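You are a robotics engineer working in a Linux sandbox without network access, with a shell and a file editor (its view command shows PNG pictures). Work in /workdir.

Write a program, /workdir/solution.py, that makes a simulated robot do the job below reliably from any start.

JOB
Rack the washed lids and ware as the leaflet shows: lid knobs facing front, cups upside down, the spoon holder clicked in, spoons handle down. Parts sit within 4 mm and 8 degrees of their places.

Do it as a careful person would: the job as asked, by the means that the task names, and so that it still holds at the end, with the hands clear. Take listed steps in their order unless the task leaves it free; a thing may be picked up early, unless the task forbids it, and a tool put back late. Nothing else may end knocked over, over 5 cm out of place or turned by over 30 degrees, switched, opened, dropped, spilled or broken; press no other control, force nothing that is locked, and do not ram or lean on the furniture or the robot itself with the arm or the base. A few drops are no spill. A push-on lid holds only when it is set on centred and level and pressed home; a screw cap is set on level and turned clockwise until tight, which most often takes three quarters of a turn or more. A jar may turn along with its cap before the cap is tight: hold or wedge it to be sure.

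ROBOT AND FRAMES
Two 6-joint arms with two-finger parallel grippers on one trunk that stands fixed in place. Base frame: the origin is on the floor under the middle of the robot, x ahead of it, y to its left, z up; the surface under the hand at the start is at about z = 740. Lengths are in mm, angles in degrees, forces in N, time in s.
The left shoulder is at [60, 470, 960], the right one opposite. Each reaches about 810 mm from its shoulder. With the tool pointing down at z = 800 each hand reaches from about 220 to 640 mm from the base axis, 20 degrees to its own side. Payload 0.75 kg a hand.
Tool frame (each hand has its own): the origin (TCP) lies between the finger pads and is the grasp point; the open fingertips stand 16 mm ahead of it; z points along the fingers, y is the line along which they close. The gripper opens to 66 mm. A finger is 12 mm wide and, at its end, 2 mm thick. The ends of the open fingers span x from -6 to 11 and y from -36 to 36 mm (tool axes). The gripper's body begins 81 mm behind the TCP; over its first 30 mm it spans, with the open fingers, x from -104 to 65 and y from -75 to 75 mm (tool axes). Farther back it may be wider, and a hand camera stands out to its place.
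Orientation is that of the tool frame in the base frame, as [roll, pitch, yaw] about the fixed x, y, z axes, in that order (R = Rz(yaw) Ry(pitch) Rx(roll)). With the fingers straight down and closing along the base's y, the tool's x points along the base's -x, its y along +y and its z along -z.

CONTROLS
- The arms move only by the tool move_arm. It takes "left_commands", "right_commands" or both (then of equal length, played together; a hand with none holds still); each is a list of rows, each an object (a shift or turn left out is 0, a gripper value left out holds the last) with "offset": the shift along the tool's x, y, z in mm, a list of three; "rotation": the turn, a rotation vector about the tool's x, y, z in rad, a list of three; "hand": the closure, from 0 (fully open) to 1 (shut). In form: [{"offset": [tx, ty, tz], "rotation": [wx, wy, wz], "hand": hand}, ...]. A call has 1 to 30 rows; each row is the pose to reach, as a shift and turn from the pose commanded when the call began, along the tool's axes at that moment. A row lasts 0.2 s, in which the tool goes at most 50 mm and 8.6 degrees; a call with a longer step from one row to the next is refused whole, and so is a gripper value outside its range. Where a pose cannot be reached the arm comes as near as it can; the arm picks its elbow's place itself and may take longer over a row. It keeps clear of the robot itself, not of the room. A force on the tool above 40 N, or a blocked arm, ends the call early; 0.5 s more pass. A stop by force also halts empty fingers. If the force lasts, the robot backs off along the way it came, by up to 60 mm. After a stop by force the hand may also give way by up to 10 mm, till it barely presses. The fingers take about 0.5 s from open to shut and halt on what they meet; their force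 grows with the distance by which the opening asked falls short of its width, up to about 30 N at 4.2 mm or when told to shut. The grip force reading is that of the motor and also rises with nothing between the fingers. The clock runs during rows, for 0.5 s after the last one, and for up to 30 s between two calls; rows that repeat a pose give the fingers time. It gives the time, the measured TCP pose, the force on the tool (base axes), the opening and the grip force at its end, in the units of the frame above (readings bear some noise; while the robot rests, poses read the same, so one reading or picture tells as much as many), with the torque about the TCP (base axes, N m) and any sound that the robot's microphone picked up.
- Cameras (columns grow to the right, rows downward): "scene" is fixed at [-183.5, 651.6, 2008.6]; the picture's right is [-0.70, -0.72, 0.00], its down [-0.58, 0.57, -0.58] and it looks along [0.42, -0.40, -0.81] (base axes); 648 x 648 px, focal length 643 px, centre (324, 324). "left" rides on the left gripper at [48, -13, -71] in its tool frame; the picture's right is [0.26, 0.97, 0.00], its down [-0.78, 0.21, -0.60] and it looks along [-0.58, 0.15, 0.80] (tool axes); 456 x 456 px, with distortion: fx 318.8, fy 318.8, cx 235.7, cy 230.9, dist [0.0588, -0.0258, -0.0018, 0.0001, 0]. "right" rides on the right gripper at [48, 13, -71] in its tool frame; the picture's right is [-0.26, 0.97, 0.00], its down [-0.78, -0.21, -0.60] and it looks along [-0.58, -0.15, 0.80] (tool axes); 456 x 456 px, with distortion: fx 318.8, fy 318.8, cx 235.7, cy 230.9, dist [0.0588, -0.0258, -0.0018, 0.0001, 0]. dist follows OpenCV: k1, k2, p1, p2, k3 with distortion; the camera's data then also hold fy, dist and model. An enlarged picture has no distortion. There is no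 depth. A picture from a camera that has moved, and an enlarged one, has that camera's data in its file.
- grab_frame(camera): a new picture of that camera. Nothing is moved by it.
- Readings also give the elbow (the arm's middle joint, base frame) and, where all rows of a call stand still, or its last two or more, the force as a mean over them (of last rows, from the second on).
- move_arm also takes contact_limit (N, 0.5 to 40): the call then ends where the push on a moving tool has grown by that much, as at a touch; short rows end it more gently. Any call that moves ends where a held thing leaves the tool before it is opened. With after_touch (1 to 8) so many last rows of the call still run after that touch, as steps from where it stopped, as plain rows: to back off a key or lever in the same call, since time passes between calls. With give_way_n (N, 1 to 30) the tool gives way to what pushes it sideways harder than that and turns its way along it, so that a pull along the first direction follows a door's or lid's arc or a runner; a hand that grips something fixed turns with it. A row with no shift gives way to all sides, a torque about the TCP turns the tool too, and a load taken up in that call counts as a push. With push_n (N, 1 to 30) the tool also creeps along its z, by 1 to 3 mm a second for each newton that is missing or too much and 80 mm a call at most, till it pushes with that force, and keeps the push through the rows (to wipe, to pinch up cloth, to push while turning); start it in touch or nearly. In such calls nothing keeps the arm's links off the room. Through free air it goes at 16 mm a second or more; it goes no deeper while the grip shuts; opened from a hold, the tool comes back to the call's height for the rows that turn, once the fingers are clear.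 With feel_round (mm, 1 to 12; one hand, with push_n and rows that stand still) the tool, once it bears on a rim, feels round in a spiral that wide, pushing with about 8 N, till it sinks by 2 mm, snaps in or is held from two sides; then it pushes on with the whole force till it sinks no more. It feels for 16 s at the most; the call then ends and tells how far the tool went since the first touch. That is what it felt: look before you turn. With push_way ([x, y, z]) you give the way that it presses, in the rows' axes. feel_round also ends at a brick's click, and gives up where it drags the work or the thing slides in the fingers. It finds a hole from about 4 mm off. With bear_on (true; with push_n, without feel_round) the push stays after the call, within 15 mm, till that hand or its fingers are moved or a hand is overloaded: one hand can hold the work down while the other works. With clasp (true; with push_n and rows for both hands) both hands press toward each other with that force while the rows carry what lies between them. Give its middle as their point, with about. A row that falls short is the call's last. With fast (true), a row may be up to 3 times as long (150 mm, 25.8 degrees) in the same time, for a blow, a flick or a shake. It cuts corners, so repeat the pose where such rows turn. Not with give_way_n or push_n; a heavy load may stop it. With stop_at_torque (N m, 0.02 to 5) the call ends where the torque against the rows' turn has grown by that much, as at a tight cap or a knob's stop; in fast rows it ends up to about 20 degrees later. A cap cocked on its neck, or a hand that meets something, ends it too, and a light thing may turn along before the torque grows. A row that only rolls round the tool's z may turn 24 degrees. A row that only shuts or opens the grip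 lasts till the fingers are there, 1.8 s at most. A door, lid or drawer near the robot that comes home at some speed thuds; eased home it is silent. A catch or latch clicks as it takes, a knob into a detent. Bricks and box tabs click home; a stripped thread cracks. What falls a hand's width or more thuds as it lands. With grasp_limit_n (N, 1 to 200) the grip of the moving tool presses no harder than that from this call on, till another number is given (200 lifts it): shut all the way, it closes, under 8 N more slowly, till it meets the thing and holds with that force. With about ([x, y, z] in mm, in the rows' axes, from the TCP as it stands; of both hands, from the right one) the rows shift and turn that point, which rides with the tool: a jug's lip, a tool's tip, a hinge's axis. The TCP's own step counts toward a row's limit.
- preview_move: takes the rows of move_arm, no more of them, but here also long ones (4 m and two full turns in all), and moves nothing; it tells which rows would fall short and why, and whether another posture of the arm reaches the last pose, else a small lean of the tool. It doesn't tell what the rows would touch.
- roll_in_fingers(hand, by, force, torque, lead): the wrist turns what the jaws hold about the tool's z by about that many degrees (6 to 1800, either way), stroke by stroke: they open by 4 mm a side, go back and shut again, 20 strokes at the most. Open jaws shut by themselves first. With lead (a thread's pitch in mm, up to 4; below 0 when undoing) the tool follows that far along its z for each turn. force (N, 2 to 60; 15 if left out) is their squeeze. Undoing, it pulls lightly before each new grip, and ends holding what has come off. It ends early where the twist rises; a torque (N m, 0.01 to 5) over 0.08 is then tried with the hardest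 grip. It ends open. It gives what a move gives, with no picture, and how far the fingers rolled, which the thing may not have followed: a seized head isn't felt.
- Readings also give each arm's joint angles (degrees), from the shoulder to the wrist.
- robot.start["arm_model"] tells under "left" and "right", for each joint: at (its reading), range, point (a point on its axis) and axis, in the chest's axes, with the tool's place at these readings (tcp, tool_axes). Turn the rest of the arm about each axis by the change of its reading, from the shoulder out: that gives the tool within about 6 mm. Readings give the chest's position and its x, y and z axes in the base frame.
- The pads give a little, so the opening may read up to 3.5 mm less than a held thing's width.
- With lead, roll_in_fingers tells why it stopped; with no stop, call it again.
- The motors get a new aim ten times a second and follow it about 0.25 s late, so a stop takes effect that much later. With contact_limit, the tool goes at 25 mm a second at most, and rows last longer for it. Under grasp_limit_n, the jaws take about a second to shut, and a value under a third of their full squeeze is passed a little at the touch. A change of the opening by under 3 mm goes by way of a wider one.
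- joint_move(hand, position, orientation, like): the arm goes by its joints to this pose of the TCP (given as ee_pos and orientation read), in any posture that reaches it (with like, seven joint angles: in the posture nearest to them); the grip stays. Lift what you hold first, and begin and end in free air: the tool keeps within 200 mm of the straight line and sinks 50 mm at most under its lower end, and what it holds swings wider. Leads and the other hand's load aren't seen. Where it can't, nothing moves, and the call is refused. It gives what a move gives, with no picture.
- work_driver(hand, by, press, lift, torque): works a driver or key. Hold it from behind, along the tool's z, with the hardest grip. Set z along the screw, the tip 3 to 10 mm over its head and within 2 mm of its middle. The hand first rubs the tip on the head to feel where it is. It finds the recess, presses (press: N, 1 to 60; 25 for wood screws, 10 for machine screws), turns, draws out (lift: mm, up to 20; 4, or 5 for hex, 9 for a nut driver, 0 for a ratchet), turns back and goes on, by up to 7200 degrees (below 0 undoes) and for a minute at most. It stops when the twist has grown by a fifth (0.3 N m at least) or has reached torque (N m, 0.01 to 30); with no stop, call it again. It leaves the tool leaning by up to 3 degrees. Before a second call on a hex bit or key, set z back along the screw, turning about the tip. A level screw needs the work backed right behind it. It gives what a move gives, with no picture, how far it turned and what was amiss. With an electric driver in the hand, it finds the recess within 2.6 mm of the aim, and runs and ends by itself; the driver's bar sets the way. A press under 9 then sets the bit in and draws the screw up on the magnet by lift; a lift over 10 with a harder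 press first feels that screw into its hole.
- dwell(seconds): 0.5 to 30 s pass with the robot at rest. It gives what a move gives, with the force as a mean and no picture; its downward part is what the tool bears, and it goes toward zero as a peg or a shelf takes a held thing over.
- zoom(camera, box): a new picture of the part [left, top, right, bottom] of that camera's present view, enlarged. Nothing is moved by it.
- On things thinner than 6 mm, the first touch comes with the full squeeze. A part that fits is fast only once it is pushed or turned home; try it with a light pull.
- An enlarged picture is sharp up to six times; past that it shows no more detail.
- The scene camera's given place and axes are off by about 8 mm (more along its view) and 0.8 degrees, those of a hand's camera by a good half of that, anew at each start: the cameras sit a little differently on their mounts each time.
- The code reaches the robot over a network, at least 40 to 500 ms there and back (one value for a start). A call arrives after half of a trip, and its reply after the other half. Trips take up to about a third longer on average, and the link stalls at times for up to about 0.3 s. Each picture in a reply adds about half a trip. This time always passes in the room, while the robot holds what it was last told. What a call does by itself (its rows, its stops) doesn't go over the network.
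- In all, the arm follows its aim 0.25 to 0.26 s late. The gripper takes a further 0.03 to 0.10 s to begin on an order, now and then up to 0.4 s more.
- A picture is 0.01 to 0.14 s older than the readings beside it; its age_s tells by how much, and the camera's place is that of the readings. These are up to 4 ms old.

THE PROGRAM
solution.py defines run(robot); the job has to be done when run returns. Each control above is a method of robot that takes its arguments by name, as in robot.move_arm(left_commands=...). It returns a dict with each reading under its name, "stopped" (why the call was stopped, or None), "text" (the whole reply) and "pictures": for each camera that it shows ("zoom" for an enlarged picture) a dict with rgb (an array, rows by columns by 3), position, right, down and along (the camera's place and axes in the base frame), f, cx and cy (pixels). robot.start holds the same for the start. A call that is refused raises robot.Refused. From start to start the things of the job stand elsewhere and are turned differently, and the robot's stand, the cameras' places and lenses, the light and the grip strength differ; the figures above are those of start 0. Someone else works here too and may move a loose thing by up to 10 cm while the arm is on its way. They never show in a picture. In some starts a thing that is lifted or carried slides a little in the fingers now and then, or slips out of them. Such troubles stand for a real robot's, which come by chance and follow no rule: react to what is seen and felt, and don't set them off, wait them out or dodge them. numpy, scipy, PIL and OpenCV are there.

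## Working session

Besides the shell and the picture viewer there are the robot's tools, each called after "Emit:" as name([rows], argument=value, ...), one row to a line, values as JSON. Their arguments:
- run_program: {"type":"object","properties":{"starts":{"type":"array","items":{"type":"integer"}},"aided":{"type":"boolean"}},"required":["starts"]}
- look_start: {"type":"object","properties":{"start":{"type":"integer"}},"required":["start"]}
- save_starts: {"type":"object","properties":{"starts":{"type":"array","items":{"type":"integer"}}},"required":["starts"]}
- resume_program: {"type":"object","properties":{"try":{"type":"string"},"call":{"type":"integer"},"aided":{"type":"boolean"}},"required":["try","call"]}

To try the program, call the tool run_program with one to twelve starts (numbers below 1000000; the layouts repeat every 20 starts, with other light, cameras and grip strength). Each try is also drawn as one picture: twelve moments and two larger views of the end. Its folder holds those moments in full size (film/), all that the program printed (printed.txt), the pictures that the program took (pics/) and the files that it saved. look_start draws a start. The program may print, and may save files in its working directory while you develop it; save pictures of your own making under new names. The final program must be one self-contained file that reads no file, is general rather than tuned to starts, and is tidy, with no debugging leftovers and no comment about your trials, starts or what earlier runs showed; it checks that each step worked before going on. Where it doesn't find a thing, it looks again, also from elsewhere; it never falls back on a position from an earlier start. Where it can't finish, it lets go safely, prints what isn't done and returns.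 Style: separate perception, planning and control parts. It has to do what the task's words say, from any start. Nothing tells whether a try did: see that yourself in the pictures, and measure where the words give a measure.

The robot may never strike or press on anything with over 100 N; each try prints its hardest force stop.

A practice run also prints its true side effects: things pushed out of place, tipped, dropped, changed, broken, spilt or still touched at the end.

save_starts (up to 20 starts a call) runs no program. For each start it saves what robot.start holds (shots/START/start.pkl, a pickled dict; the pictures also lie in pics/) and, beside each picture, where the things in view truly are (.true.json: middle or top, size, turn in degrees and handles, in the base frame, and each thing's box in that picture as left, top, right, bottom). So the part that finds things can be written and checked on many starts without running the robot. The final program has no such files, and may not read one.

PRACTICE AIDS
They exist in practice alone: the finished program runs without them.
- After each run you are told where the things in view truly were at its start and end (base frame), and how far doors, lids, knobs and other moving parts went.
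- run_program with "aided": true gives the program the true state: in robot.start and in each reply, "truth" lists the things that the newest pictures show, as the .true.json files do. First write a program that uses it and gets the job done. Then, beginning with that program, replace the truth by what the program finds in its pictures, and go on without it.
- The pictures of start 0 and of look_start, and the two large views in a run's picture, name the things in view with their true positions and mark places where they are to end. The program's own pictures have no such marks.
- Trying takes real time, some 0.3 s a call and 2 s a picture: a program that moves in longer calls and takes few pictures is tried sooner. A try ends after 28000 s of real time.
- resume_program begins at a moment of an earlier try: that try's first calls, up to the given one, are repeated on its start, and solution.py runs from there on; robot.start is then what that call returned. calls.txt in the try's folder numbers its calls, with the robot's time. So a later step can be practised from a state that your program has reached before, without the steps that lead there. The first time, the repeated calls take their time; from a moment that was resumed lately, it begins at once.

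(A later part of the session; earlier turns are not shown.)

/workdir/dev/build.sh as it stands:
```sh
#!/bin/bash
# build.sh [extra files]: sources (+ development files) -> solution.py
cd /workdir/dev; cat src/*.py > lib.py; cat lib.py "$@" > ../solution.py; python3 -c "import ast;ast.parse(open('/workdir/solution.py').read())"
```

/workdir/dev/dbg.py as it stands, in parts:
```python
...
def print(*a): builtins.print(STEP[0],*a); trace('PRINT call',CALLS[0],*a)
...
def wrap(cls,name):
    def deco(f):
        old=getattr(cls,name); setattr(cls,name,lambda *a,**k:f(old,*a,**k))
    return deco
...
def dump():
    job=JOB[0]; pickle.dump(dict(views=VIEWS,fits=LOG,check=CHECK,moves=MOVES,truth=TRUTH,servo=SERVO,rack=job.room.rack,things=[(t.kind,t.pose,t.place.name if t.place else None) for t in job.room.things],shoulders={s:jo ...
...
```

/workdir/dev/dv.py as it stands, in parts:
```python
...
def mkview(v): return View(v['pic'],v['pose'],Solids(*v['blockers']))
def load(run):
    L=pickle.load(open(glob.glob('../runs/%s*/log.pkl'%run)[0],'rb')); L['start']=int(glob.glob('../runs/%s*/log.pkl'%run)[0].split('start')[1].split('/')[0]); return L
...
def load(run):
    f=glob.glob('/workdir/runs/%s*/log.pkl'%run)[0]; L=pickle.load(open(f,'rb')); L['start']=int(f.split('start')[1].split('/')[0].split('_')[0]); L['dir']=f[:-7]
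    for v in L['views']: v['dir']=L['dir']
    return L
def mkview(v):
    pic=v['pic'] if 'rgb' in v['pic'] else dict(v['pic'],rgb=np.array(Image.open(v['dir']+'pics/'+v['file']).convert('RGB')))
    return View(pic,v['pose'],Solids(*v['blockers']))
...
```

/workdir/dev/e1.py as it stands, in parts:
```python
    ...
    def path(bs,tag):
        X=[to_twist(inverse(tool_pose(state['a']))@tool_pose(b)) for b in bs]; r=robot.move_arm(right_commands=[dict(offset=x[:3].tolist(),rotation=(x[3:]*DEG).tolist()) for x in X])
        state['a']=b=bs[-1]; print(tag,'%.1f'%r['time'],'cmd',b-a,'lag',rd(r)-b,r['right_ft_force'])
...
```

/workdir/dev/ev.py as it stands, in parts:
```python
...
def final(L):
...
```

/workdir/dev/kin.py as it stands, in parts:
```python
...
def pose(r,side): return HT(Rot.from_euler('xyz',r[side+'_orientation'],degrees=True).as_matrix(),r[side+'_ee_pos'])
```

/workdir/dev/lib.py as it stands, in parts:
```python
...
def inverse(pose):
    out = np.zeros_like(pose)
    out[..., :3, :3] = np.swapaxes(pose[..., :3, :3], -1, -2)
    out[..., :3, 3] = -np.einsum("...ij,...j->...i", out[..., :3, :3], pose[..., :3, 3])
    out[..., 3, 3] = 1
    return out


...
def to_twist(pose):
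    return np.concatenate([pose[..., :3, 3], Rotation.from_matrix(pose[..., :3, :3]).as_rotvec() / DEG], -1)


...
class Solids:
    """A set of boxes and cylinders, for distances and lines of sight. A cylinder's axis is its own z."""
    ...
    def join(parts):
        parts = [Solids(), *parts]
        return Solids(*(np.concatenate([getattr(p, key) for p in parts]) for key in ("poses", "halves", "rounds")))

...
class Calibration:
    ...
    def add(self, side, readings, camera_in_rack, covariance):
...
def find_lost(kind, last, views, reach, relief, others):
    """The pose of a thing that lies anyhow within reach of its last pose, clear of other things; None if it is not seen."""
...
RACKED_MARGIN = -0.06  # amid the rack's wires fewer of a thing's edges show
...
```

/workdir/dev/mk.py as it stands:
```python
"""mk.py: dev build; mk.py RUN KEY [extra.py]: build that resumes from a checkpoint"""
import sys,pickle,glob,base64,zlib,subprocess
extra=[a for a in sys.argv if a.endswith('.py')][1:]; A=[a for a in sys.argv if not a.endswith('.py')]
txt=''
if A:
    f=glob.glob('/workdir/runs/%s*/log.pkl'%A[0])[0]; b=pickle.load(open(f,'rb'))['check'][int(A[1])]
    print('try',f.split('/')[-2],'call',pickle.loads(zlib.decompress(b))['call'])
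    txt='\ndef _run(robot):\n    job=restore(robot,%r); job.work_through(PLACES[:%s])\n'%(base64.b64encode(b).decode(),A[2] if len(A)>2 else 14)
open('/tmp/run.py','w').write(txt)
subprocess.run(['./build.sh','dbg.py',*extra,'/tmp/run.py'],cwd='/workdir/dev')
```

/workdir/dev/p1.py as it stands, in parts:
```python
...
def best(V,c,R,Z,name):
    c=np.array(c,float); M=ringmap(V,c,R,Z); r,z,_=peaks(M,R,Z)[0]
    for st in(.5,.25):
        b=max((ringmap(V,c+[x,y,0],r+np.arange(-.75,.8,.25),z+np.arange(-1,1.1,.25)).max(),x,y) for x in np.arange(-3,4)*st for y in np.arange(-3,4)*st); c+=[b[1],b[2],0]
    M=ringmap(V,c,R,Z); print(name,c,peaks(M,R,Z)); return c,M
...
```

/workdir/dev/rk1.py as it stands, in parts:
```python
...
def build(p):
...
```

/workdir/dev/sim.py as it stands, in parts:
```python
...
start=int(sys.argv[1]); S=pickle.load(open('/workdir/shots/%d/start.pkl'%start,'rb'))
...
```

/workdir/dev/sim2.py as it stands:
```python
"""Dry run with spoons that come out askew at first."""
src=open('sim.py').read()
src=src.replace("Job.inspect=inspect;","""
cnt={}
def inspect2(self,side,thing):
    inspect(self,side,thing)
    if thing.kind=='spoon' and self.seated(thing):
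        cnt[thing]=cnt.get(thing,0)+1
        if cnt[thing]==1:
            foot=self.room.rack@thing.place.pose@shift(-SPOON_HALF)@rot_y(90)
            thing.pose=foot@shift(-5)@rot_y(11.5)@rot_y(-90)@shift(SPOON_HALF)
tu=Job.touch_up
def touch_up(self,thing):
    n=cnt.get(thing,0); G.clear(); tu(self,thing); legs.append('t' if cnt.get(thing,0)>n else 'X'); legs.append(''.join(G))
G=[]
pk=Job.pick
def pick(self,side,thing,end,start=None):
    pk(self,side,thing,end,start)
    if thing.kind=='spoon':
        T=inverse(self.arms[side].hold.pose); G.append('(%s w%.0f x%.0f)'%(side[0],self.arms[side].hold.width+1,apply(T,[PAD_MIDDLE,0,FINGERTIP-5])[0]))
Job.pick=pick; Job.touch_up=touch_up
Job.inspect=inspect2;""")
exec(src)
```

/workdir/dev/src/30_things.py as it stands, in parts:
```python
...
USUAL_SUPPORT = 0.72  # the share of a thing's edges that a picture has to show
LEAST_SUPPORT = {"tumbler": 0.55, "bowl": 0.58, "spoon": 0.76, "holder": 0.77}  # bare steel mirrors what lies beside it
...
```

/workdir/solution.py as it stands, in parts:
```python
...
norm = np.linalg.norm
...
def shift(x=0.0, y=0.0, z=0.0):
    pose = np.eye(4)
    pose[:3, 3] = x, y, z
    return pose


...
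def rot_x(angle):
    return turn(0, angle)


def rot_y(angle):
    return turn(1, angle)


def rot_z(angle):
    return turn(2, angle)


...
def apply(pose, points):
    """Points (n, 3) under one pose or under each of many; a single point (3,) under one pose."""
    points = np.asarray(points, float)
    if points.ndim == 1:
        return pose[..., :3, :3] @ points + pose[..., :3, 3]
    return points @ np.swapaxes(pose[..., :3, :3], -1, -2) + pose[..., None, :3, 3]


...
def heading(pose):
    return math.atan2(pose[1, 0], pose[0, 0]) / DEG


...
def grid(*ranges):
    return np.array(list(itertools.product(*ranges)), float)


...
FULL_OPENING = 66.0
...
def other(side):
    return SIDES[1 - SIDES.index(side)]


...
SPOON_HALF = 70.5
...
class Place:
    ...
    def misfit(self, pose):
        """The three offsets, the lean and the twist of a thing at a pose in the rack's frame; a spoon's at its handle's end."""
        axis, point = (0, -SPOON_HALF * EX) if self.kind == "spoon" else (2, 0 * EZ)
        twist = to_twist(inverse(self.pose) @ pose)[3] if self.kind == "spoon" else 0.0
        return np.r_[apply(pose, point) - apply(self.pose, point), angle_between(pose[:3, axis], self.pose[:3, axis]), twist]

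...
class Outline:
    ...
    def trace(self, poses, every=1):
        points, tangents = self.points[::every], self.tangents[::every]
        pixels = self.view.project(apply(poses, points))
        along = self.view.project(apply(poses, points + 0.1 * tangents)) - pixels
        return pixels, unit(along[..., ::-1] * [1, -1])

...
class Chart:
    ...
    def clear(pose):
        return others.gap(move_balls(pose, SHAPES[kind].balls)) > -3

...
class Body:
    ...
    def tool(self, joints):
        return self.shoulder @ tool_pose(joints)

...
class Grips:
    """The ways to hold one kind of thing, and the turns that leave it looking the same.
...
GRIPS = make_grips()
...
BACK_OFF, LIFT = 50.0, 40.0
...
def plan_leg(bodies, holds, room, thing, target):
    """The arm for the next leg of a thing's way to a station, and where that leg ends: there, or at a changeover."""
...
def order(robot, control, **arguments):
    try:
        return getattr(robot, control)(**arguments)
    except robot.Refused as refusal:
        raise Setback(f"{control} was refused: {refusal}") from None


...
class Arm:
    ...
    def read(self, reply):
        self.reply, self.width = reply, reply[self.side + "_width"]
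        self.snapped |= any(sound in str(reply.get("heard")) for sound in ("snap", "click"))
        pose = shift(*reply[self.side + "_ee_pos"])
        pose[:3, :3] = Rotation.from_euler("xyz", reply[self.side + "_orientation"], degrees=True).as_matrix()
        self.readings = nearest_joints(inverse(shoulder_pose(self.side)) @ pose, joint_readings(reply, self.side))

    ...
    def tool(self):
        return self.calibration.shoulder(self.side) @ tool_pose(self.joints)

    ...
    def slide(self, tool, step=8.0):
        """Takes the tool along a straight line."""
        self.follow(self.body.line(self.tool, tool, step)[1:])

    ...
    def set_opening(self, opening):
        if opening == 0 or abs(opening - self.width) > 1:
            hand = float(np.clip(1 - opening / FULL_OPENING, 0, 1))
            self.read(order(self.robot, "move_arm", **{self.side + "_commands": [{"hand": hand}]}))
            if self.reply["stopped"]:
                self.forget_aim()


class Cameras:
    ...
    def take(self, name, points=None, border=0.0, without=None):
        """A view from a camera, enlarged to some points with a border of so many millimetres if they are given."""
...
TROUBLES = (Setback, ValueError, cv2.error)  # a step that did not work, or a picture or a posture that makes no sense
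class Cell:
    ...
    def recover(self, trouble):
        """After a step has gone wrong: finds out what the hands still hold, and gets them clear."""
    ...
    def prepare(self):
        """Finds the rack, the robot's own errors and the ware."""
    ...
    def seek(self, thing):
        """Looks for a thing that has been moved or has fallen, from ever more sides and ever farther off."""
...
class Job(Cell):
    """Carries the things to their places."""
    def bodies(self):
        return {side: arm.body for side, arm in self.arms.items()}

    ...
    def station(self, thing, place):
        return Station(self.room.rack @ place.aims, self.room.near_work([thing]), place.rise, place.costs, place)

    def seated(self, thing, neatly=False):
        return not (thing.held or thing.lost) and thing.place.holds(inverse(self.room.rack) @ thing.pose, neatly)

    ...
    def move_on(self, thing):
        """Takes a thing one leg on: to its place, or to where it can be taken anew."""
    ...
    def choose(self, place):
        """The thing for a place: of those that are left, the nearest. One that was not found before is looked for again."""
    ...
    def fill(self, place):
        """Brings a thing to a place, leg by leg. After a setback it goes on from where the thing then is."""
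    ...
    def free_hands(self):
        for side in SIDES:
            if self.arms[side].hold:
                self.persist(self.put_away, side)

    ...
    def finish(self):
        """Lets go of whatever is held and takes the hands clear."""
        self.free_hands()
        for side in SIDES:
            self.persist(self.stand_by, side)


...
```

```bash
cd /workdir/dev; cat ev.py; sed -n 1,60p src/50_planning.py | head -5; grep -n "def \|^class " src/50_planning.py src/45_finding.py src/40_perception.py | cut -c1-170; python3 - <<'EOF'
import pickle
L=pickle.load(open('/workdir/runs/029_start100/log.pkl','rb'))
t=L['truth'][-1][1]; print(type(t), (t.keys() if isinstance(t,dict) else len(t)))
x=t if isinstance(t,list) else list(t.values())[0]
print([a for a in x if 'spoon' in str(a)][:2])
EOF
```

```text
"""ev.py RUN: the true end poses against the places (aided runs)"""
from dv import *
PL=leaflet_places()
def final(L):
    last={}
    n0=max(c for c,_ in L['truth'])
    for c,tr in L['truth'][::-1]:
        r=[t for t in tr if t['name']=='draining rack']
        if r: break
    r=r[0]; R=shift(r['centre'][0],r['centre'][1],0)@rot_z(r['yaw']+90)
    R=shift(r['centre'][0],r['centre'][1],0)@rot_z(heading(L['rack']))
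    for c,tr in L['truth']:
        for t in tr:
            if t['name'] not in KIND: continue
            p=apply(inverse(R),np.array(t['centre'])-[0,0,740])
            for i,pl in enumerate(PL):
                if pl.kind==KIND[t['name']] and norm((p-pl.pose[:3,3])[:2])<(17 if pl.kind=='spoon' else 45 if i<4 else 25) and (p[2]>25): last[i]=(p,t['tilt'],(t['yaw']-heading(R)+180)%360-180,c)
    return last
if __name__=='__main__':
  for d in sorted(glob.glob('/workdir/runs/%s_start*'%sys.argv[1])):
    L=load(d.split('/')[-1]); F=final(L); s='%d'%L['start']
    for i in range(4): s+=' %3.0f'%(F[i][1]-90)
    s+=' |h %.1f %d'%(F[4][0][2],F[4][1])
    for i in range(5,9): p=F[i][0]-PL[i].pose[:3,3]; s+=' |%4.1f %4.1f %3.1f t%3d y%3.0f'%(*p,F[i][1],F[i][2])
    s+=' |'+' '.join('%.1f/%d'%(norm((F[i][0]-PL[i].pose[:3,3])[:2]),F[i][1]) for i in range(9,14))
    print(s)


# ======================================================================================================================
# Planning
# ======================================================================================================================
src/50_planning.py:18:class Thing:
src/50_planning.py:21:    def __init__(self, kind, pose):
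src/50_planning.py:26:    def points(self):
src/50_planning.py:31:class Room:
src/50_planning.py:34:    def __init__(self):
src/50_planning.py:38:    def missing(self, kind):
src/50_planning.py:41:    def unassigned(self, kind):
src/50_planning.py:44:    def meant_for(self, place):
src/50_planning.py:47:    def assign(self, thing, place):
src/50_planning.py:52:    def loose_near(self, thing):
src/50_planning.py:56:    def ware(self, without=()):
src/50_planning.py:59:    def fixtures(self):
src/50_planning.py:64:    def near_work(self, without=()):
src/50_planning.py:68:    def on_the_way(self, without=()):
src/50_planning.py:74:    def in_rack(self, points):
src/50_planning.py:77:    def relief(self, spots, thing):
src/50_planning.py:84:    def ground(self, thing):
src/50_planning.py:91:    def free_spots(self, thing):
src/50_planning.py:102:class Body:
src/50_planning.py:105:    def __init__(self, side, shoulder, opening, load=None):
src/50_planning.py:111:    def holding(self, opening, load=None):
src/50_planning.py:114:    def tool(self, joints):
src/50_planning.py:117:    def solve(self, tools, loosely=False):
src/50_planning.py:122:    def line(self, start, end, step=8.0):
src/50_planning.py:128:    def limbs(self, links):
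src/50_planning.py:132:    def solids(self, joints, with_load=True):
src/50_planning.py:137:    def gap(self, joints, obstacles):
src/50_planning.py:147:    def least_gap(self, path, obstacles, enough=-np.inf):
src/50_planning.py:156:    def free(self, start, end, obstacles, margin, end_margins):
src/50_planning.py:167:    def is_low(self, joints):
src/50_planning.py:172:def travel_length(start, end):
src/50_planning.py:176:def strain(joints):
src/50_planning.py:182:def plan_path(body, start, goal, obstacles, margin):
src/50_planning.py:215:def between_joints(start, end, shares):
src/50_planning.py:219:def viewpoints(body, target, distances, elevations, rolls=(0,)):
src/50_planning.py:231:def clearest_view(body, lens, postures, costs, points, screens, obstacles, margin):
src/50_planning.py:245:def above(tool, ground):
src/50_planning.py:251:def lowest_points(points):
src/50_planning.py:256:def steps_down(start, end):
src/50_planning.py:260:def rest_postures(side):
src/50_planning.py:265:def telling_postures(calibration, side, postures, now):
src/45_finding.py:7:class Chart:
src/45_finding.py:12:    def __init__(self, views, corner, size):
src/45_finding.py:16:    def layer(self, height):
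src/45_finding.py:28:    def candidates(self, kind):
src/45_finding.py:49:def fit_resting(kind, guess, views, others, search=True):
src/45_finding.py:54:def is_level(pose):
src/45_finding.py:58:def fit_unmoved(kind, guess, views, others):
src/45_finding.py:63:def convincing(kind, fit, margin=0.0, least_seen=0.45):
src/45_finding.py:67:def is_gone(kind, pose, views, others):
src/45_finding.py:73:def find_things(kind, count, chart, others):
src/45_finding.py:75:    def clear(pose):
src/45_finding.py:90:def find_held(kind, guess, pads, views, others, free):
src/45_finding.py:92:    def fit(scale, swing):
src/45_finding.py:104:def attitudes(kind):
src/45_finding.py:116:def fallen_guesses(kind, views, middle, reach, relief):
src/45_finding.py:146:def find_lost(kind, last, views, reach, relief, others):
src/45_finding.py:150:    def plausible(fit):
src/45_finding.py:155:    def ranked(fits):
src/40_perception.py:7:def camera_pose(picture):
src/40_perception.py:14:def sample(image, pixels):
src/40_perception.py:22:def gradients(image, smoothing):
src/40_perception.py:27:def edge_field(gx, gy, faint):
src/40_perception.py:33:def doubled(normals):
src/40_perception.py:37:class Camera:
src/40_perception.py:40:    def __init__(self, picture, pose, blockers=Solids()):
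src/40_perception.py:45:    def project(self, points):
src/40_perception.py:57:    def sees(self, points, others=Solids()):
src/40_perception.py:66:class View(Camera):
src/40_perception.py:69:    def __init__(self, picture, pose, blockers):
src/40_perception.py:76:    def field(self, blur):
src/40_perception.py:84:class Outline:
src/40_perception.py:87:    def __init__(self, shape, pose, view, others):
src/40_perception.py:99:    def __len__(self):
src/40_perception.py:102:    def trace(self, poses, every=1):
src/40_perception.py:108:    def scores(self, poses, blur):
src/40_perception.py:120:    def match(self, pose, reach):
src/40_perception.py:141:class Fit:
src/40_perception.py:149:    def __init__(self, shape, guess, spread, views, others=Solids(), pivot=None, search=True, leeway=1.0):
src/40_perception.py:159:    def pose_at(self, twists):
src/40_perception.py:162:    def outlines(self, twist):
src/40_perception.py:166:    def unlikelihood(self, twists):
src/40_perception.py:169:    def search(self):
src/40_perception.py:185:    def refine(self, twist, reaches):
src/40_perception.py:191:        def seen_from(k, values):
src/40_perception.py:218:def align_rack(guess, view, window, rolls, depths=(0,)):
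src/40_perception.py:244:def sight_rack(guess, view, window, others=Solids()):
src/40_perception.py:252:class Calibration:
src/40_perception.py:262:    def __init__(self):
src/40_perception.py:266:    def _arm(self, side, values):
src/40_perception.py:270:    def trunk(self, values=None):
src/40_perception.py:274:    def rack(self, values=None):
src/40_perception.py:278:    def shoulder(self, side, values=None):
src/40_perception.py:282:    def offsets(self, side, values=None):
src/40_perception.py:285:    def mount(self, side, values=None):
src/40_perception.py:288:    def camera(self, side, readings, values=None):
src/40_perception.py:291:    def _varied(self):
src/40_perception.py:294:    def slopes(self, side, readings):
src/40_perception.py:300:    def doubt(self, side, readings):
src/40_perception.py:306:    def add(self, side, readings, camera_in_rack, covariance):
<class 'list'> 16
[{'name': 'dessert spoon', 'centre': [593.0, 22.0, 832.0], 'size': [141.0, 27.0, 6.0], 'yaw': 11.0, 'tilt': 79, 'foot_top_z': [762.0, 902.0]}, {'name': 'dessert spoon', 'centre': [594.0, -15.0, 831.0], 'size': [141.0, 27.0, 6.0], 'yaw': 3.0, 'tilt': 77, 'foot_top_z': [762.0, 901.0]}]
```

```bash
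cd /workdir/dev; cat src/45_finding.py; cat v2.py; cat dv.py | head -60
```

```text
GRIP_SPREAD = np.array([2.5, 0.8, 2.5, 3.0, 7.0, 3.0])  # how a thing may have shifted and turned in the fingers
LOOSE_SPREAD = np.array([3.0, 3.0, 3.0, 5.0, 5.0, 5.0])  # and how when it is let go


class Chart:
    """The edges that some views show on level planes over an area, given by its corner's pose and its size."""

    PITCH = 1.25

    def __init__(self, views, corner, size):
        self.views, self.corner = views, corner
        self.spots = np.stack(np.meshgrid(*(np.arange(0, length, self.PITCH) for length in size)), -1)

    def layer(self, height):
        """The mean edge field on one plane. Edges at that height fall on each other; the rest are smeared."""
        points = apply(self.corner, np.dstack([self.spots, np.full(self.spots.shape[:2], height)]))
        coarse, total, count = points[::5, ::5], 0.0, 0.6
        for view in self.views:
            seen = view.sees(coarse.reshape(-1, 3)).reshape(coarse.shape[:2]).astype(np.float32)
            seen = cv2.erode(cv2.resize(seen, points.shape[1::-1]), np.ones((5, 5)))[..., None]
            scale = self.PITCH * view.focal / norm(points.mean((0, 1)) - view.eye)
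            total = total + seen * edge_field(*gradients(sample(view.rgb, view.project(points)), 0.8), view.faint * scale)
            count = count + seen
        return cv2.GaussianBlur(np.float32(total / count), (0, 0), 1.0)

    def candidates(self, kind):
        """Poses at which a thing of this kind may stand, the likeliest first."""
        foot = REST_HEIGHTS.get(kind, TRAY)
        points, tangents, *_ = SHAPES[kind].edges(1e4 * EZ + 1)
        layers = [(self.layer(foot + level), abs(points[:, 2] - level) < 4) for level in MARK_LEVELS[kind]]
        half = int(norm(points[:, :2], axis=1).max() / self.PITCH) + 2
        best, headings = np.zeros((2,) + self.spots.shape[:2], np.float32)
        for angle in HEADINGS.get(kind, [0]):
            scores = 0
            for field, chosen in layers:
                columns, rows = np.round(apply(rot_z(angle), points[chosen])[:, :2] / self.PITCH).astype(int).T + half
                kernel = np.zeros((2 * half + 1, 2 * half + 1, 2), np.float32)
                np.add.at(kernel, (rows, columns), -doubled(apply(rot_z(angle), tangents[chosen])) / chosen.sum())
                scores += sum(cv2.filter2D(field[..., k], -1, kernel[..., k], borderType=cv2.BORDER_CONSTANT) for k in (0, 1))
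            headings[scores > best] = angle
            best = np.maximum(best, scores)
        peaks = np.argwhere((best == ndimage.maximum_filter(best, 17)) & (best > 0))
        return [self.corner @ shift(*self.spots[row, column], foot) @ rot_z(headings[row, column])
                for row, column in peaks[np.argsort(-best[tuple(peaks.T)])]]


def fit_resting(kind, guess, views, others, search=True):
    """The pose of a thing that stands level near a guess."""
    return Fit(SHAPES[kind], guess, [3, 3, 2, 0.3, 0.3, 2.5 if kind in HEADINGS else 0], views, others, search=search)


def is_level(pose):
    return bool(pose[2, 2] > math.cos(2.5 * DEG))


def fit_unmoved(kind, guess, views, others):
    """The pose of a thing that rests about as it did."""
    return fit_resting(kind, guess, views, others) if is_level(guess) else Fit(SHAPES[kind], guess, LOOSE_SPREAD, views, others)


def convincing(kind, fit, margin=0.0, least_seen=0.45):
    return bool(fit.seen > least_seen and fit.support > LEAST_SUPPORT.get(kind, USUAL_SUPPORT) + margin)


def is_gone(kind, pose, views, others):
    """Whether some views ought to show a standing thing at a pose, and do not."""
    fit = fit_resting(kind, pose, views, others, search=False)
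    return fit.seen > 0.6 and not convincing(kind, fit, -0.1)


def find_things(kind, count, chart, others):
    """Up to so many poses at which things of a kind are seen to stand, clear of other things and of each other."""
    def clear(pose):
        return others.gap(move_balls(pose, SHAPES[kind].balls)) > -3

    guesses = itertools.islice(filter(clear, chart.candidates(kind)), 5 * count + 3)
    fits = [fit_resting(kind, guess, chart.views, others, search=False) for guess in guesses]
    poses = []
    for fit in sorted(fits, key=lambda f: -f.support * min(f.seen, 1.5) ** 0.3):
        if len(poses) < count and fit.support > 0.5 and clear(fit.pose):
            fit = fit_resting(kind, fit.pose, chart.views, others)
            if convincing(kind, fit):
                poses.append(fit.pose)
                others = others + SHAPES[kind].solids.moved(fit.pose)
    return poses


def find_held(kind, guess, pads, views, others, free):
    """The pose of a thing that may have slid between the pads or, if it hangs free, swung about their y; None if it is not seen."""
    def fit(scale, swing):
        return Fit(SHAPES[kind], pads @ rot_y(swing) @ inverse(pads) @ guess, scale * GRIP_SPREAD, views, others, pads)

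    trials = [(fit(1.0, 0), -0.08)]
    if not convincing(kind, trials[0][0], 0.08, 0.2):
        trials.append((fit(2.5, 0), 0.0))
    if free and not any(convincing(kind, found, 0.03, 0.2) for found, _ in trials):
        trials += [(fit(2.5, swing), 0.1) for swing in (-30, 30, -60, 60, -90, 90)]
    fits = [found for found, margin in trials if convincing(kind, found, margin, 0.2)]
    return max(fits, key=lambda found: found.score * found.seen ** 0.3).pose if fits else None


def attitudes(kind):
    """Turns that cover the ways in which a fallen thing may lie."""
    if kind == "spoon":
        yaw, pitch = grid(range(0, 360, 9), [-18, 0, 18]).T
        return rot_z(yaw) @ rot_y(pitch)
    if kind == "holder":
        yaw, roll = grid(range(0, 360, 10), [0, 30, 60, 90, 180]).T
        return rot_z(yaw) @ rot_x(roll)
    tilts = (0, 11, 23, 36, 50, 65, 80, 96, 115, 135, 153, 167, 180)
    return np.vstack([rot_z(np.linspace(0, 360, 1 + int(26 * math.sin(tilt * DEG)), endpoint=False)) @ rot_y(tilt) for tilt in tilts])


def fallen_guesses(kind, views, middle, reach, relief):
    """Poses in any attitude, at rest on a relief, at which the views show something like a thing; the likeliest first."""
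    shape, pitch, tile, rim = SHAPES[kind], 4.0, 25, 26
    count = tile * math.ceil(2 * reach / pitch / tile)
    steps = (np.arange(-rim, count + rim) - count / 2) * pitch
    spots = np.stack(np.meshgrid(middle[0] + steps, middle[1] + steps, indexing="ij"), -1)
    tops = relief(spots.reshape(-1, 2)).reshape(spots.shape[:2])
    floors, inner = np.stack([tops, ndimage.minimum_filter(tops, 4)]), spots[rim:-rim, rim:-rim]
    found = []
    for attitude in attitudes(kind):
        heights = np.full((2, count, count), -np.inf)
        for x, y, z, radius in move_balls(attitude, shape.balls[::2]):
            i, j = rim + round(x / pitch), rim + round(y / pitch)
            heights = np.maximum(heights, floors[:, i:i + count, j:j + count] + radius - z)
        origins = np.concatenate([np.broadcast_to(inner, (2,) + inner.shape), heights[..., None]], -1)
        for i, j in itertools.product(range(0, count, tile), repeat=2):
            part = origins[:, i:i + tile, j:j + tile].reshape(-1, 3)
            centre, scores = np.median(part, 0), np.zeros(len(part))
            for view in views:
                points, tangents, *_ = shape.edges(apply(inverse(shift(*centre) @ attitude), view.eye))
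                points, tangents = (apply(attitude, v[::1 + len(v) // 70]) for v in (points, tangents))
                pixels = view.project(centre + points)
                normals = unit((view.project(centre + points + 0.1 * tangents) - pixels)[:, ::-1] * [1, -1])
                nearness = (norm(centre - view.eye) / norm(part - view.eye, axis=1))[:, None, None]
                pixels = view.project(part)[:, None] + nearness * (pixels - view.project(centre))
                scores += (sample(view.field(2.6 * view.focal / norm(centre - view.eye)), pixels) * doubled(normals)).sum(-1).mean(-1)
            found.append((scores.max(), shift(*part[scores.argmax()]) @ attitude))
    return [pose for _, pose in sorted(found, key=lambda pair: -pair[0])]


def find_lost(kind, last, views, reach, relief, others):
    """The pose of a thing that lies anyhow within reach of its last pose, clear of other things; None if it is not seen."""
    shape, spread = SHAPES[kind], [5, 5, 6, 8, 8, 8]

    def plausible(fit):
        balls = move_balls(fit.pose, shape.balls)
        gaps = others.distances(balls[:, :3]).min(0) - balls[:, 3]
        return fit.seen > 0.8 and norm(fit.twist[3:]) < 22 and gaps.min() > -5 and np.mean(gaps < 0) < 0.35

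    def ranked(fits):
        return sorted(filter(plausible, fits), key=lambda fit: -fit.score)

    near = Fit(shape, last, spread, views, others)
    if convincing(kind, near, -0.06) and near.support > 0.62 and norm(near.twist) < 12:
        return near.pose
    chart = Chart(views, shift(*last[:2, 3] - reach - 90), (2 * reach + 180,) * 2)
    fits = ranked([near] + [fit_resting(kind, pose, views, others) for pose in find_things(kind, 1, chart, others)])
    if not (fits and convincing(kind, fits[0], 0.1) and fits[0].support > 0.78):
        guesses = fallen_guesses(kind, views, last[:2, 3], reach, relief)[:40]
        guesses = ranked(Fit(shape, guess, spread, views, others, search=False) for guess in guesses)[:5]
        fits = ranked(fits + [Fit(shape, guess.pose, spread, views, others) for guess in guesses])
    return next((fit.pose for fit in fits[:2] if convincing(kind, fit) and fit.support > 0.64), None)
from dv import *
ims=[]
for st,i in ((104,113),(107,110),(107,121),(100,165),(100,151)):
    L=load('029_start%d'%st); f=L['fits'][i]; print(st,i,f['pose'][2,:3])
    for v in f['views'][:4]: ims.append(show(mkview(L['views'][v]),[(SHAPES['spoon'],f['pose'])],size=320,crop=1.4,others=Solids(*f['others']),label='%d %d'%(st,i)))
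tile(ims,4)
from lib import *
import pickle, json, time, sys, glob
from PIL import Image
np.set_printoptions(precision=2,suppress=True,linewidth=200)
def tile(ims,nc,out='/tmp/a.png'):
    h=max(i.shape[0] for i in ims); w=max(i.shape[1] for i in ims)
    W=np.zeros((h*((len(ims)+nc-1)//nc),w*nc,3),np.uint8)
    for k,i in enumerate(ims): W[h*(k//nc):h*(k//nc)+i.shape[0],w*(k%nc):w*(k%nc)+i.shape[1]]=i
    Image.fromarray(W).save(out)
def show(view,items,size=456,crop=None,label='',gamma=.75,others=Solids(),raw=False):
    """items: (shape,pose); crop: margin factor round the first item"""
    pts=[]
    for shape,pose in items:
        o=Outline(shape,pose,view,others)
        if len(o): pts.append((o.trace(pose)[0],o.match(pose,.9*max(1.5,.8*o.scale))[3]))
    n=view.rgb.shape[0]; c=np.array([n/2,n/2]); h=n/2
    if crop and pts: lo,hi=pts[0][0].min(0),pts[0][0].max(0); c=(lo+hi)/2; h=min(max((hi-lo).max()/2*crop,20),n/2); c=np.clip(c,h,n-h)
    s=size/2/h; sg=-1 if view.pose[2,1]>0 else 1; s*=sg; M=np.array([[s,0,size/2-s*c[0]],[0,s,size/2-s*c[1]]])
    im=cv2.warpAffine((255*(view.rgb/255)**gamma).astype(np.uint8),M,(size,size),flags=cv2.INTER_CUBIC)
    for u,f in ([] if raw else pts):
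        for q,ok in zip(u@M[:,:2].T+M[:,2],f): cv2.circle(im,tuple(np.round(q*16).astype(int)),14,(0,255,0) if ok else (255,0,0),-1,cv2.LINE_AA,4)
    cv2.putText(im,label,(2,12),0,.45,(255,255,0),1,cv2.LINE_AA); return im
def rd(r,side):
    q=r[side+'_joint angles']; s=MIRROR[side]; return np.array([s*q[0],q[1],q[3],s*q[4],q[5],s*q[6]])
def pic_joints(pic,side,near): return nearest_joints(inverse(shoulder_pose(side))@camera_pose(pic)@inverse(camera_mount(side)),near)
KIND={'side plate':'plate','large pot lid':'large lid','medium pot lid':'medium lid','small pot lid':'small lid','tea tumbler':'tumbler','chutney bowl':'bowl','dessert spoon':'spoon','spoon holder':'holder'}
def mkview(v): return View(v['pic'],v['pose'],Solids(*v['blockers']))
def load(run):
    L=pickle.load(open(glob.glob('../runs/%s*/log.pkl'%run)[0],'rb')); L['start']=int(glob.glob('../runs/%s*/log.pkl'%run)[0].split('start')[1].split('/')[0]); return L
def truth(start,rack=None):
    T=json.load(open('/workdir/shots/%d/pics/000_scene.true.json'%(start%20)))['things']
    r=[t for t in T if t['name']=='draining rack'][0]; R=shift(r['centre'][0],r['centre'][1])@rot_z(r['yaw']+90)
    M=np.eye(4) if rack is None else rack@inverse(R); out=[]
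    for t in T:
        if t['name'] in KIND:
            k=KIND[t['name']]; z=t['foot_top_z'][0]-740 if k!='spoon' else t['centre'][2]-740
            out.append((k,M@shift(t['centre'][0],t['centre'][1],z)@rot_z(t['yaw'])))
    return out,M@R
def load(run):
    f=glob.glob('/workdir/runs/%s*/log.pkl'%run)[0]; L=pickle.load(open(f,'rb')); L['start']=int(f.split('start')[1].split('/')[0].split('_')[0]); L['dir']=f[:-7]
    for v in L['views']: v['dir']=L['dir']
    return L
def mkview(v):
    pic=v['pic'] if 'rgb' in v['pic'] else dict(v['pic'],rgb=np.array(Image.open(v['dir']+'pics/'+v['file']).convert('RGB')))
    return View(pic,v['pose'],Solids(*v['blockers']))
_load=load
def load(run):
    import os
    L=_load(run); fs=sorted((f for f in os.listdir(L['dir']+'pics') if f.endswith('png') and not f.startswith('000_')),key=lambda f:int(f.split('_')[0]))
    if len(fs)>=len(L['views']):
        for v,f in zip(L['views'],fs[len(fs)-len(L['views']):]): v['file']=f
    return L
```

```bash
cd /workdir/dev; sed -n 1,135p src/50_planning.py; sed -n 240,262p src/50_planning.py
```

```text
# ======================================================================================================================
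# Planning
# ======================================================================================================================

ROBOT_TABLE = Solids.box([-260, -620, 50], [178, 620, 96])
TRAY_RIMS = Solids.box([-500, -1500, -100], [1500, 1500, 15])
UNSEEN_THINGS = Solids.box([-500, -1500, -100], [1500, 1500, 110])
BEHIND_RACK = Solids.box([0, -225, 0], [20, 225, 310]).moved(shift(168) @ rot_y(23)) + Solids.box([345, -1500, 0], [500, 1500, 900]) \
    + Solids.box([-500, -1200, 0], [500, -980, 900])
CLOTHS = Solids.box([-180, 600, 0], [300, 900, 60])
JOINT_LEVERS = np.array([10.0, 10.0, 7.0, 3.5, 4.0, 2.5])  # about how far a degree moves the hand
PLAN_LOW, PLAN_HIGH = np.array([-120.0, -70, 22, -160, 11, -165]), np.array([120.0, 68, 150, 160, 114, 165])
PLAN_SLACK = np.array([8.0, 1.5, 5, 8, 5, 4])  # how far a correction may go beyond these


class Thing:
    """A piece of ware: where it was last seen, whether it is held or lost, and the place in the rack that it is meant for."""

    def __init__(self, kind, pose):
        self.kind, self.shape, self.pose = kind, SHAPES[kind], pose
        self.first_pose, self.place = pose, None
        self.held, self.lost, self.snapped = False, False, False

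    def points(self):
        """A few dozen points spread over it."""
        return apply(self.pose, self.shape.balls[::1 + len(self.shape.balls) // 40, :3])


class Room:
    """What is known to stand round the robot."""

    def __init__(self):
        self.rack, self.things, self.surveyed = None, [], False
        self.level_patches = []  # middle and radius of each patch that a wide thing has lain on

    def missing(self, kind):
        return WARE[kind] - sum(thing.kind == kind for thing in self.things)

    def unassigned(self, kind):
        return [thing for thing in self.things if thing.kind == kind and not thing.place]

    def meant_for(self, place):
        return next((thing for thing in self.things if thing.place is place), None)

    def assign(self, thing, place):
        thing.place = place
        if thing.kind in LID_SIZES:
            self.level_patches.append((thing.pose[:3, 3].copy(), LID_SIZES[thing.kind][0]))

    def loose_near(self, thing):
        """The things round one that are still waiting for their turn."""
        return [t for t in self.things if not t.place and norm(t.pose[:3, 3] - thing.pose[:3, 3]) < 260]

    def ware(self, without=()):
        return Solids.join(t.shape.solids.moved(t.pose) for t in self.things if not (t.held or t in without))

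    def fixtures(self):
        if self.rack is None:
            return ROBOT_TABLE + BEHIND_RACK.moved(shift(440)).only([True, True, False])
        return ROBOT_TABLE + (RACK.solids + BEHIND_RACK).moved(self.rack)

    def near_work(self, without=()):
        """What a hand must miss when it reaches down to a thing."""
        return self.fixtures() + self.ware(without)

    def on_the_way(self, without=()):
        """What a hand must miss on its way from one place to the next."""
        if not self.surveyed:
            return self.fixtures() + UNSEEN_THINGS
        return self.fixtures() + self.ware(without) + TRAY_RIMS + CLOTHS.moved(self.rack)

    def in_rack(self, points):
        return (abs(apply(inverse(self.rack), points)[..., :2]) < [145, 185]).all(-1)

    def relief(self, spots, thing):
        """The height of what lies at some spots on the counter, but for one thing."""
        points, eye = np.c_[spots, np.zeros(len(spots))], np.r_[spots.mean(0), 1e5]
        solids = self.near_work([thing])
        tops = np.concatenate([eye[2] * (1 - solids.free_share(eye, part)) for part in np.array_split(points, 1 + len(points) // 2000)])
        return np.maximum(tops, np.where(self.in_rack(points), RACK_FLOOR, TRAY / 2))

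    def ground(self, thing):
        """The height of the surface that a thing rests on: the rack's floor, a tray or the counter."""
        balls = move_balls(thing.pose, thing.shape.balls)
        if self.in_rack(thing.pose[:3, 3]):
            return RACK_FLOOR
        return TRAY if (balls[:, 2] - balls[:, 3]).min() > TRAY / 2 else 0.0

    def free_spots(self, thing):
        """Poses at which a thing can be stood for a while: where it was found, where a wide thing has lain, or in the rack."""
        radius = (norm(thing.shape.balls[:, :2], axis=1) + thing.shape.balls[:, 3]).max()
        spots = [middle + way * (size - radius) for middle, size in self.level_patches if size > radius for way in circle(8)]
        if thing.kind in CUP_SIZES:
            spots += list(apply(self.rack, [(x, y, RACK_FLOOR) for x, y in [(-28, -30), (-28, -53)] + SHORT_PEGS]))
        poses = [thing.first_pose] + [shift(*spot) @ rot_z(heading(thing.first_pose)) for spot in spots if thing.kind != "spoon"]
        obstacles = self.ware([thing])
        return [pose for pose in poses if obstacles.gap(move_balls(pose, thing.shape.balls)) > 5]


class Body:
    """An arm's bulk in the world, with its fingers at one opening and perhaps a load: a shape and its pose in the tool frame."""

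    def __init__(self, side, shoulder, opening, load=None):
        self.side, self.shoulder, self.opening, self.load = side, shoulder, opening, load
        loads = [move_balls(load[1], load[0].balls)] if load else []
        self.front = np.vstack([finger_balls(opening)] + loads)
        self.hand = hand_balls(side) + [0, 0, 0, 3]

    def holding(self, opening, load=None):
        return Body(self.side, self.shoulder, opening, load)

    def tool(self, joints):
        return self.shoulder @ tool_pose(joints)

    def solve(self, tools, loosely=False):
        """The joints for tool poses; NaN where they are out of range."""
        joints, slack = solve_joints(inverse(self.shoulder) @ tools)[..., 0, :], PLAN_SLACK * loosely
        return np.where(((joints > PLAN_LOW - slack) & (joints < PLAN_HIGH + slack)).all(-1, keepdims=True), joints, np.nan)

    def line(self, start, end, step=8.0):
        """The joints along the straight way between two tool poses."""
        twist = to_twist(inverse(start) @ end)
        count = math.ceil(max(norm(twist[:3]), 3 * norm(twist[3:]), 1e-3) / step)
        return self.solve(between(start, end, np.linspace(0, 1, count + 1)), loosely=True)

    def limbs(self, links):
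        base = self.shoulder[:3, 3]
        return [(base - 130 * EZ, base + 30 * EZ, 70)] + limb_ends(links)

    def solids(self, joints, with_load=True):
        links = self.shoulder @ link_poses(joints)
        parts = [Solids.rod(*limb) for limb in self.limbs(links)] + [hand_solids(self.opening).moved(links[6])]
        return Solids.join(parts + ([self.load[0].solids.moved(links[6] @ self.load[1])] if self.load and with_load else []))
        if cost < least and body.gap(postures[index], obstacles) >= margin:
            least, best = cost, index
    return best


def above(tool, ground):
    """A tool pose, raised as far as is needed to keep the fingertips out of the ground."""
    corners = apply(tool, grid([-2.5, 7.5], [0], [FINGERTIP]))
    return shift(z=max(ground - corners[:, 2].min(), 0)) @ tool


def lowest_points(points):
    """Of the points of a thing that is let down, those that go in first."""
    return points[points[:, 2] < points[:, 2].min() + 12]


def steps_down(start, end):
    return np.linspace(start, end, math.ceil((start - end) / 9) + 2)[1:]


def rest_postures(side):
    """Postures with the hand drawn in and high up."""
    return np.array([[waist * MIRROR[side], lean, 112, 0, 92, 0] for waist in (0, -25, 25, -50, -75) for lean in (-38, -52)], float)
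```

```bash
cd /workdir/dev; cat > fl.py <<'EOF'
from dv import *
for st in range(100,112):
    L=load('029_start%d'%st); seen=set()
    for i,f in enumerate(L['fits']):
        if f['by'] in('seek','find_lost') and (f['call'],f['kind']) not in seen:
            seen.add((f['call'],f['kind'])); 
    print(st,sorted(seen))
EOF
python3 fl.py
```

```text
100 [(195, 'large lid'), (201, 'large lid'), (209, 'large lid'), (305, 'small lid'), (311, 'small lid'), (319, 'small lid'), (503, 'spoon'), (513, 'spoon'), (524, 'spoon'), (534, 'spoon'), (544, 'spoon'), (656, 'spoon'), (666, 'spoon'), (677, 'spoon'), (686, 'spoon'), (697, 'spoon'), (708, 'spoon'), (1086, 'large lid'), (1093, 'large lid'), (1101, 'large lid'), (1109, 'small lid'), (1117, 'small lid'), (1125, 'small lid'), (1133, 'spoon'), (1143, 'spoon'), (1153, 'spoon'), (1163, 'spoon'), (1173, 'spoon'), (1183, 'spoon'), (1194, 'spoon'), (1206, 'spoon'), (1217, 'spoon'), (1228, 'spoon'), (1240, 'spoon'), (1251, 'spoon')]
101 [(371, 'spoon'), (383, 'spoon'), (394, 'spoon'), (404, 'spoon'), (938, 'spoon'), (948, 'spoon'), (958, 'spoon'), (968, 'spoon'), (979, 'spoon'), (990, 'spoon')]
102 []
103 [(364, 'spoon'), (372, 'spoon'), (383, 'spoon'), (393, 'spoon'), (403, 'spoon'), (413, 'spoon'), (423, 'spoon'), (1201, 'spoon'), (1213, 'spoon'), (1225, 'spoon'), (1237, 'spoon'), (1249, 'spoon'), (1261, 'spoon')]
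104 [(460, 'spoon'), (470, 'spoon'), (480, 'spoon'), (490, 'spoon'), (1025, 'spoon'), (1035, 'spoon'), (1045, 'spoon'), (1055, 'spoon'), (1065, 'spoon'), (1075, 'spoon')]
105 [(223, 'medium lid'), (231, 'medium lid'), (238, 'medium lid'), (1120, 'medium lid'), (1128, 'medium lid'), (1135, 'medium lid')]
106 [(210, 'medium lid'), (217, 'medium lid'), (224, 'medium lid'), (1086, 'medium lid')]
107 [(228, 'medium lid'), (236, 'medium lid'), (242, 'medium lid'), (403, 'spoon'), (415, 'spoon'), (425, 'spoon'), (435, 'spoon'), (445, 'spoon'), (455, 'spoon'), (1053, 'medium lid'), (1060, 'medium lid'), (1068, 'medium lid'), (1076, 'spoon'), (1086, 'spoon'), (1096, 'spoon'), (1106, 'spoon'), (1116, 'spoon'), (1126, 'spoon')]
108 [(211, 'medium lid'), (218, 'medium lid'), (226, 'medium lid'), (1065, 'medium lid'), (1072, 'medium lid'), (1080, 'medium lid')]
109 [(380, 'spoon'), (391, 'spoon'), (398, 'spoon'), (408, 'spoon'), (418, 'spoon'), (428, 'spoon'), (1032, 'spoon'), (1042, 'spoon'), (1052, 'spoon'), (1062, 'spoon'), (1072, 'spoon'), (1082, 'spoon')]
110 [(215, 'medium lid'), (222, 'medium lid'), (229, 'medium lid'), (277, 'small lid'), (284, 'small lid'), (292, 'small lid'), (1015, 'medium lid'), (1021, 'medium lid'), (1031, 'medium lid'), (1040, 'small lid'), (1047, 'small lid'), (1055, 'small lid')]
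111 [(106, 'plate'), (445, 'spoon'), (456, 'spoon'), (462, 'spoon'), (472, 'spoon'), (480, 'spoon'), (490, 'spoon'), (1249, 'spoon'), (1257, 'spoon'), (1267, 'spoon'), (1277, 'spoon'), (1287, 'spoon'), (1297, 'spoon'), (1307, 'spoon')]
```

```bash
cd /workdir/dev; cat > fl.py <<'EOF'
from dv import *
bad=[]
for st in range(100,112):
    L=load('029_start%d'%st); best={}
    for i,f in enumerate(L['fits']):
        if f['by']=='inspect':
            k=(f['call'],f['kind'])
            if k not in best or f['score']>best[k]['score']: best[k]=f
    for (c,k),f in best.items():
        lim=max(LEAST_SUPPORT.get(k,USUAL_SUPPORT)+RACKED_MARGIN,0.6)
        if f['support']<lim+0.04 or f['seen']<0.55: bad.append('%d c%d %s %.2f/%.2f seen %.1f'%(st,c,k,f['support'],lim,f['seen']))
print('\n'.join(bad))
for st,call in ((100,195),(100,503),(101,371),(105,223),(110,277),(104,460),(111,106)):
    L=load('029_start%d'%st); fs=[f for f in L['fits'] if f['call']==call and f['by'] in('seek','find_lost')]; f=fs[0]
    views=[mkview(L['views'][v]) for v in f['views']]; oth=Solids(*f['others']); t=time.time()
    last=[g for g in L['fits'] if g['call']<call and g['kind']==f['kind']][-1]['pose']
    P=find_lost(f['kind'],last,views,150,lambda s:np.full(len(s),2.0),oth)
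    print(st,call,f['kind'],None if P is None else to_twist(inverse(last)@P),'%.0fs'%(time.time()-t))
EOF
timeout 550 python3 fl.py
```

```text
100 195 large lid [-0.63 -0.02  0.03  0.08 -0.62  3.13] 1s
100 503 spoon [ 0.48  0.13 -0.2  -0.77  0.09 -0.54] 1s
101 371 spoon [ 0.61  0.53 -0.38 -0.96 -1.49 -0.64] 1s
105 223 medium lid [-0.8   0.14  0.18  0.09  0.11 -1.99] 1s
110 277 small lid [-0.45  0.78 -0.2   0.14 -0.73 -2.59] 1s
104 460 spoon None 21s
111 106 plate [ 0.21  0.54 -0.45 -0.01  0.06  1.94] 1s
```

```bash
cd /workdir/dev; cat > x3.py <<'EOF'

import random
EXP=[]; CUR={}; ALL=GRIPS['spoon']
def subset(w):
    ok=np.isin(ALL.widths,w); return Grips(list(zip(ALL.tools[ok],ALL.costs[ok],ALL.widths[ok],ALL.openings[ok])),ALL.spins)
def true_spoon(job,side,thing):
    for name in (side,other(side),'scene'):
        job.cameras.take(name)
        ts=[t for t in TRUTH[-1][1] if 'dessert' in t['name']]
        ts=[t for t in ts if norm(np.array(t['centre'])[:2]-apply(TR[0],apply(inverse(job.room.rack),thing.place.pose[:3,3]))[:2])<19]
        if ts: return ts[0]
TR=[None]
@wrap(Job,'let_go')
def _(old,self,side):
    arm=self.arms[side]; thing=arm.thing
    if thing.kind!='spoon' or not thing.place or not CUR: return old(self,side)
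    r=[t for c,tr in TRUTH for t in tr if t['name']=='draining rack'][-1]; TR[0]=shift(r['centre'][0],r['centre'][1],0)@rot_z(heading(self.room.rack))
    T=inverse(arm.hold.pose)
    e=dict(CUR,place=thing.place.name,call=CALLS[0],side=side,width=arm.hold.width,held=inverse(self.room.rack)@thing.pose,grip=T,before=true_spoon(self,side,thing),R=TR[0],force=arm.reply[side+'_ft_force'])
    hold=arm.hold; tool=arm.tool
    if CUR['relax']:
        order(arm.robot,'move_arm',grasp_limit_n=1,**{side+'_commands':[{'hand':1.0},{'hand':1.0},{'hand':1.0}]})
        arm.read(order(arm.robot,'move_arm',grasp_limit_n=200,**{side+'_commands':[{'hand':1-hold.opening/FULL_OPENING}]}))
    arm.hold=None; thing.held=False; arm.set_opening(hold.opening)
    e['opened']=true_spoon(self,side,thing)
    arm.slide(tool@shift(z=-BACK_OFF))
    EXP.append(e)
@wrap(Job,'inspect')
def _(old,self,side,thing):
    old(self,side,thing)
    if thing.kind=='spoon' and EXP and 'seen' not in EXP[-1]:
        e=EXP[-1]; e['seen']=inverse(self.room.rack)@thing.pose; e['lost']=thing.lost; e['after']=true_spoon(self,side,thing); e['misfit']=thing.place.misfit(e['seen'])
        trace('  EXP',{k:e[k] for k in('d','f','g','press','relax','w','width')},e['misfit'],[e[k] and e[k]['tilt'] for k in('before','opened','after')])
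        pickle.dump(EXP,open('exp.pkl','wb'))
def draw(place,first):
    d=random.choice([1,1,-1]); f=random.choice([0.5,2,3.5]); g=random.choice([1,0,-1.5]); w=random.choice([8,26.5] if first else [8,26.5,26.5,6.5])
    CUR.update(d=d,f=f,g=g,press=random.choice([0,2.5,5]),relax=random.choice([0,1]),w=w,first=first)
    upright=rot_y(-90)@shift(SPOON_HALF); foot=place.pose@inverse(upright); lean=math.degrees(math.atan((5.45-g-f)/55.6))
    aside,turned=grid([0,3],[0,-6,6,-20,20,-40,40,-65,65,90]).T
    place.aims=foot@rot_z(turned)@shift(d*f)@rot_y(d*lean)@rot_x(aside)@upright; place.press=CUR['press']; GRIPS['spoon']=subset([w])
def _run(robot):
    random.seed(repr(robot.start['left_ee_pos'])+repr(float(robot.start['pictures']['scene']['rgb'].mean())))
    job=Job(robot); job.prepare(); job.fill(PLACES[4])
    for place in PLACES[5:9]:
        i=[p.name for p in PLACES].index(place.name); STEP[0]='[%d]'%i; trace('STEP',i,'call',CALLS[0],'t %.0f cpu %.0f'%(NOW[0],time.process_time()))
        thing=job.choose(place)
        for k in range(5):
            try:
                if thing.lost and not job.seek(thing): break
                draw(place,not job.seated(thing)); n=len(EXP)
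                if job.seated(thing):
                    job.touch_up(thing)
                    if len(EXP)==n: GRIPS['spoon']=ALL; CUR['w']=0; job.touch_up(thing)
                else:
                    if plan_leg(job.bodies(),{s:a.hold for s,a in job.arms.items()},job.room,thing,job.station(thing,place))[1] is None: GRIPS['spoon']=ALL; CUR['w']=0
                    job.move_on(thing)
            except TROUBLES as trouble: job.recover(trouble)
        GRIPS['spoon']=ALL; CUR.clear(); job.free_hands(); dump()
    for p in PLACES[12:]: job.fill(p)
    job.finish()
EOF
python3 mk.py x3.py; tail -5 ../solution.py
```

```text
                    job.move_on(thing)
            except TROUBLES as trouble: job.recover(trouble)
        GRIPS['spoon']=ALL; CUR.clear(); job.free_hands(); dump()
    for p in PLACES[12:]: job.fill(p)
    job.finish()
```

```bash
cd /workdir/dev; sed -i "s/apply(TR\[0\],apply(inverse(job.room.rack),thing.place.pose\[:3,3\]))/apply(TR[0],thing.place.pose[:3,3])/" x3.py; grep -n "TR\[0\]" x3.py | cut -c1-200; python3 mk.py x3.py; cd /tmp; python3 -c "
import sys; sys.path.insert(0,'/workdir'); import solution as s
p=s.PLACES[5]
for i in range(3): s.draw(p,i==0); print(s.CUR,p.aims.shape,len(s.GRIPS['spoon'].tools))
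"
```

```text
10:        ts=[t for t in ts if norm(np.array(t['centre'])[:2]-apply(TR[0],thing.place.pose[:3,3])[:2])<19]
17:    r=[t for c,tr in TRUTH for t in tr if t['name']=='draining rack'][-1]; TR[0]=shift(r['centre'][0],r['centre'][1],0)@rot_z(heading(self.room.rack))
19:    e=dict(CUR,place=thing.place.name,call=CALLS[0],side=side,width=arm.hold.width,held=inverse(self.room.rack)@thing.pose,grip=T,before=true_spoon(self,side,thing),R=TR[0],force=arm.reply[side+'_f
{'d': -1, 'f': 0.5, 'g': -1.5, 'press': 0, 'relax': 0, 'w': 26.5, 'first': True} (20, 4, 4) 12
{'d': 1, 'f': 2, 'g': 0, 'press': 0, 'relax': 0, 'w': 26.5, 'first': False} (20, 4, 4) 12
{'d': 1, 'f': 2, 'g': 1, 'press': 2.5, 'relax': 1, 'w': 26.5, 'first': False} (20, 4, 4) 12
```

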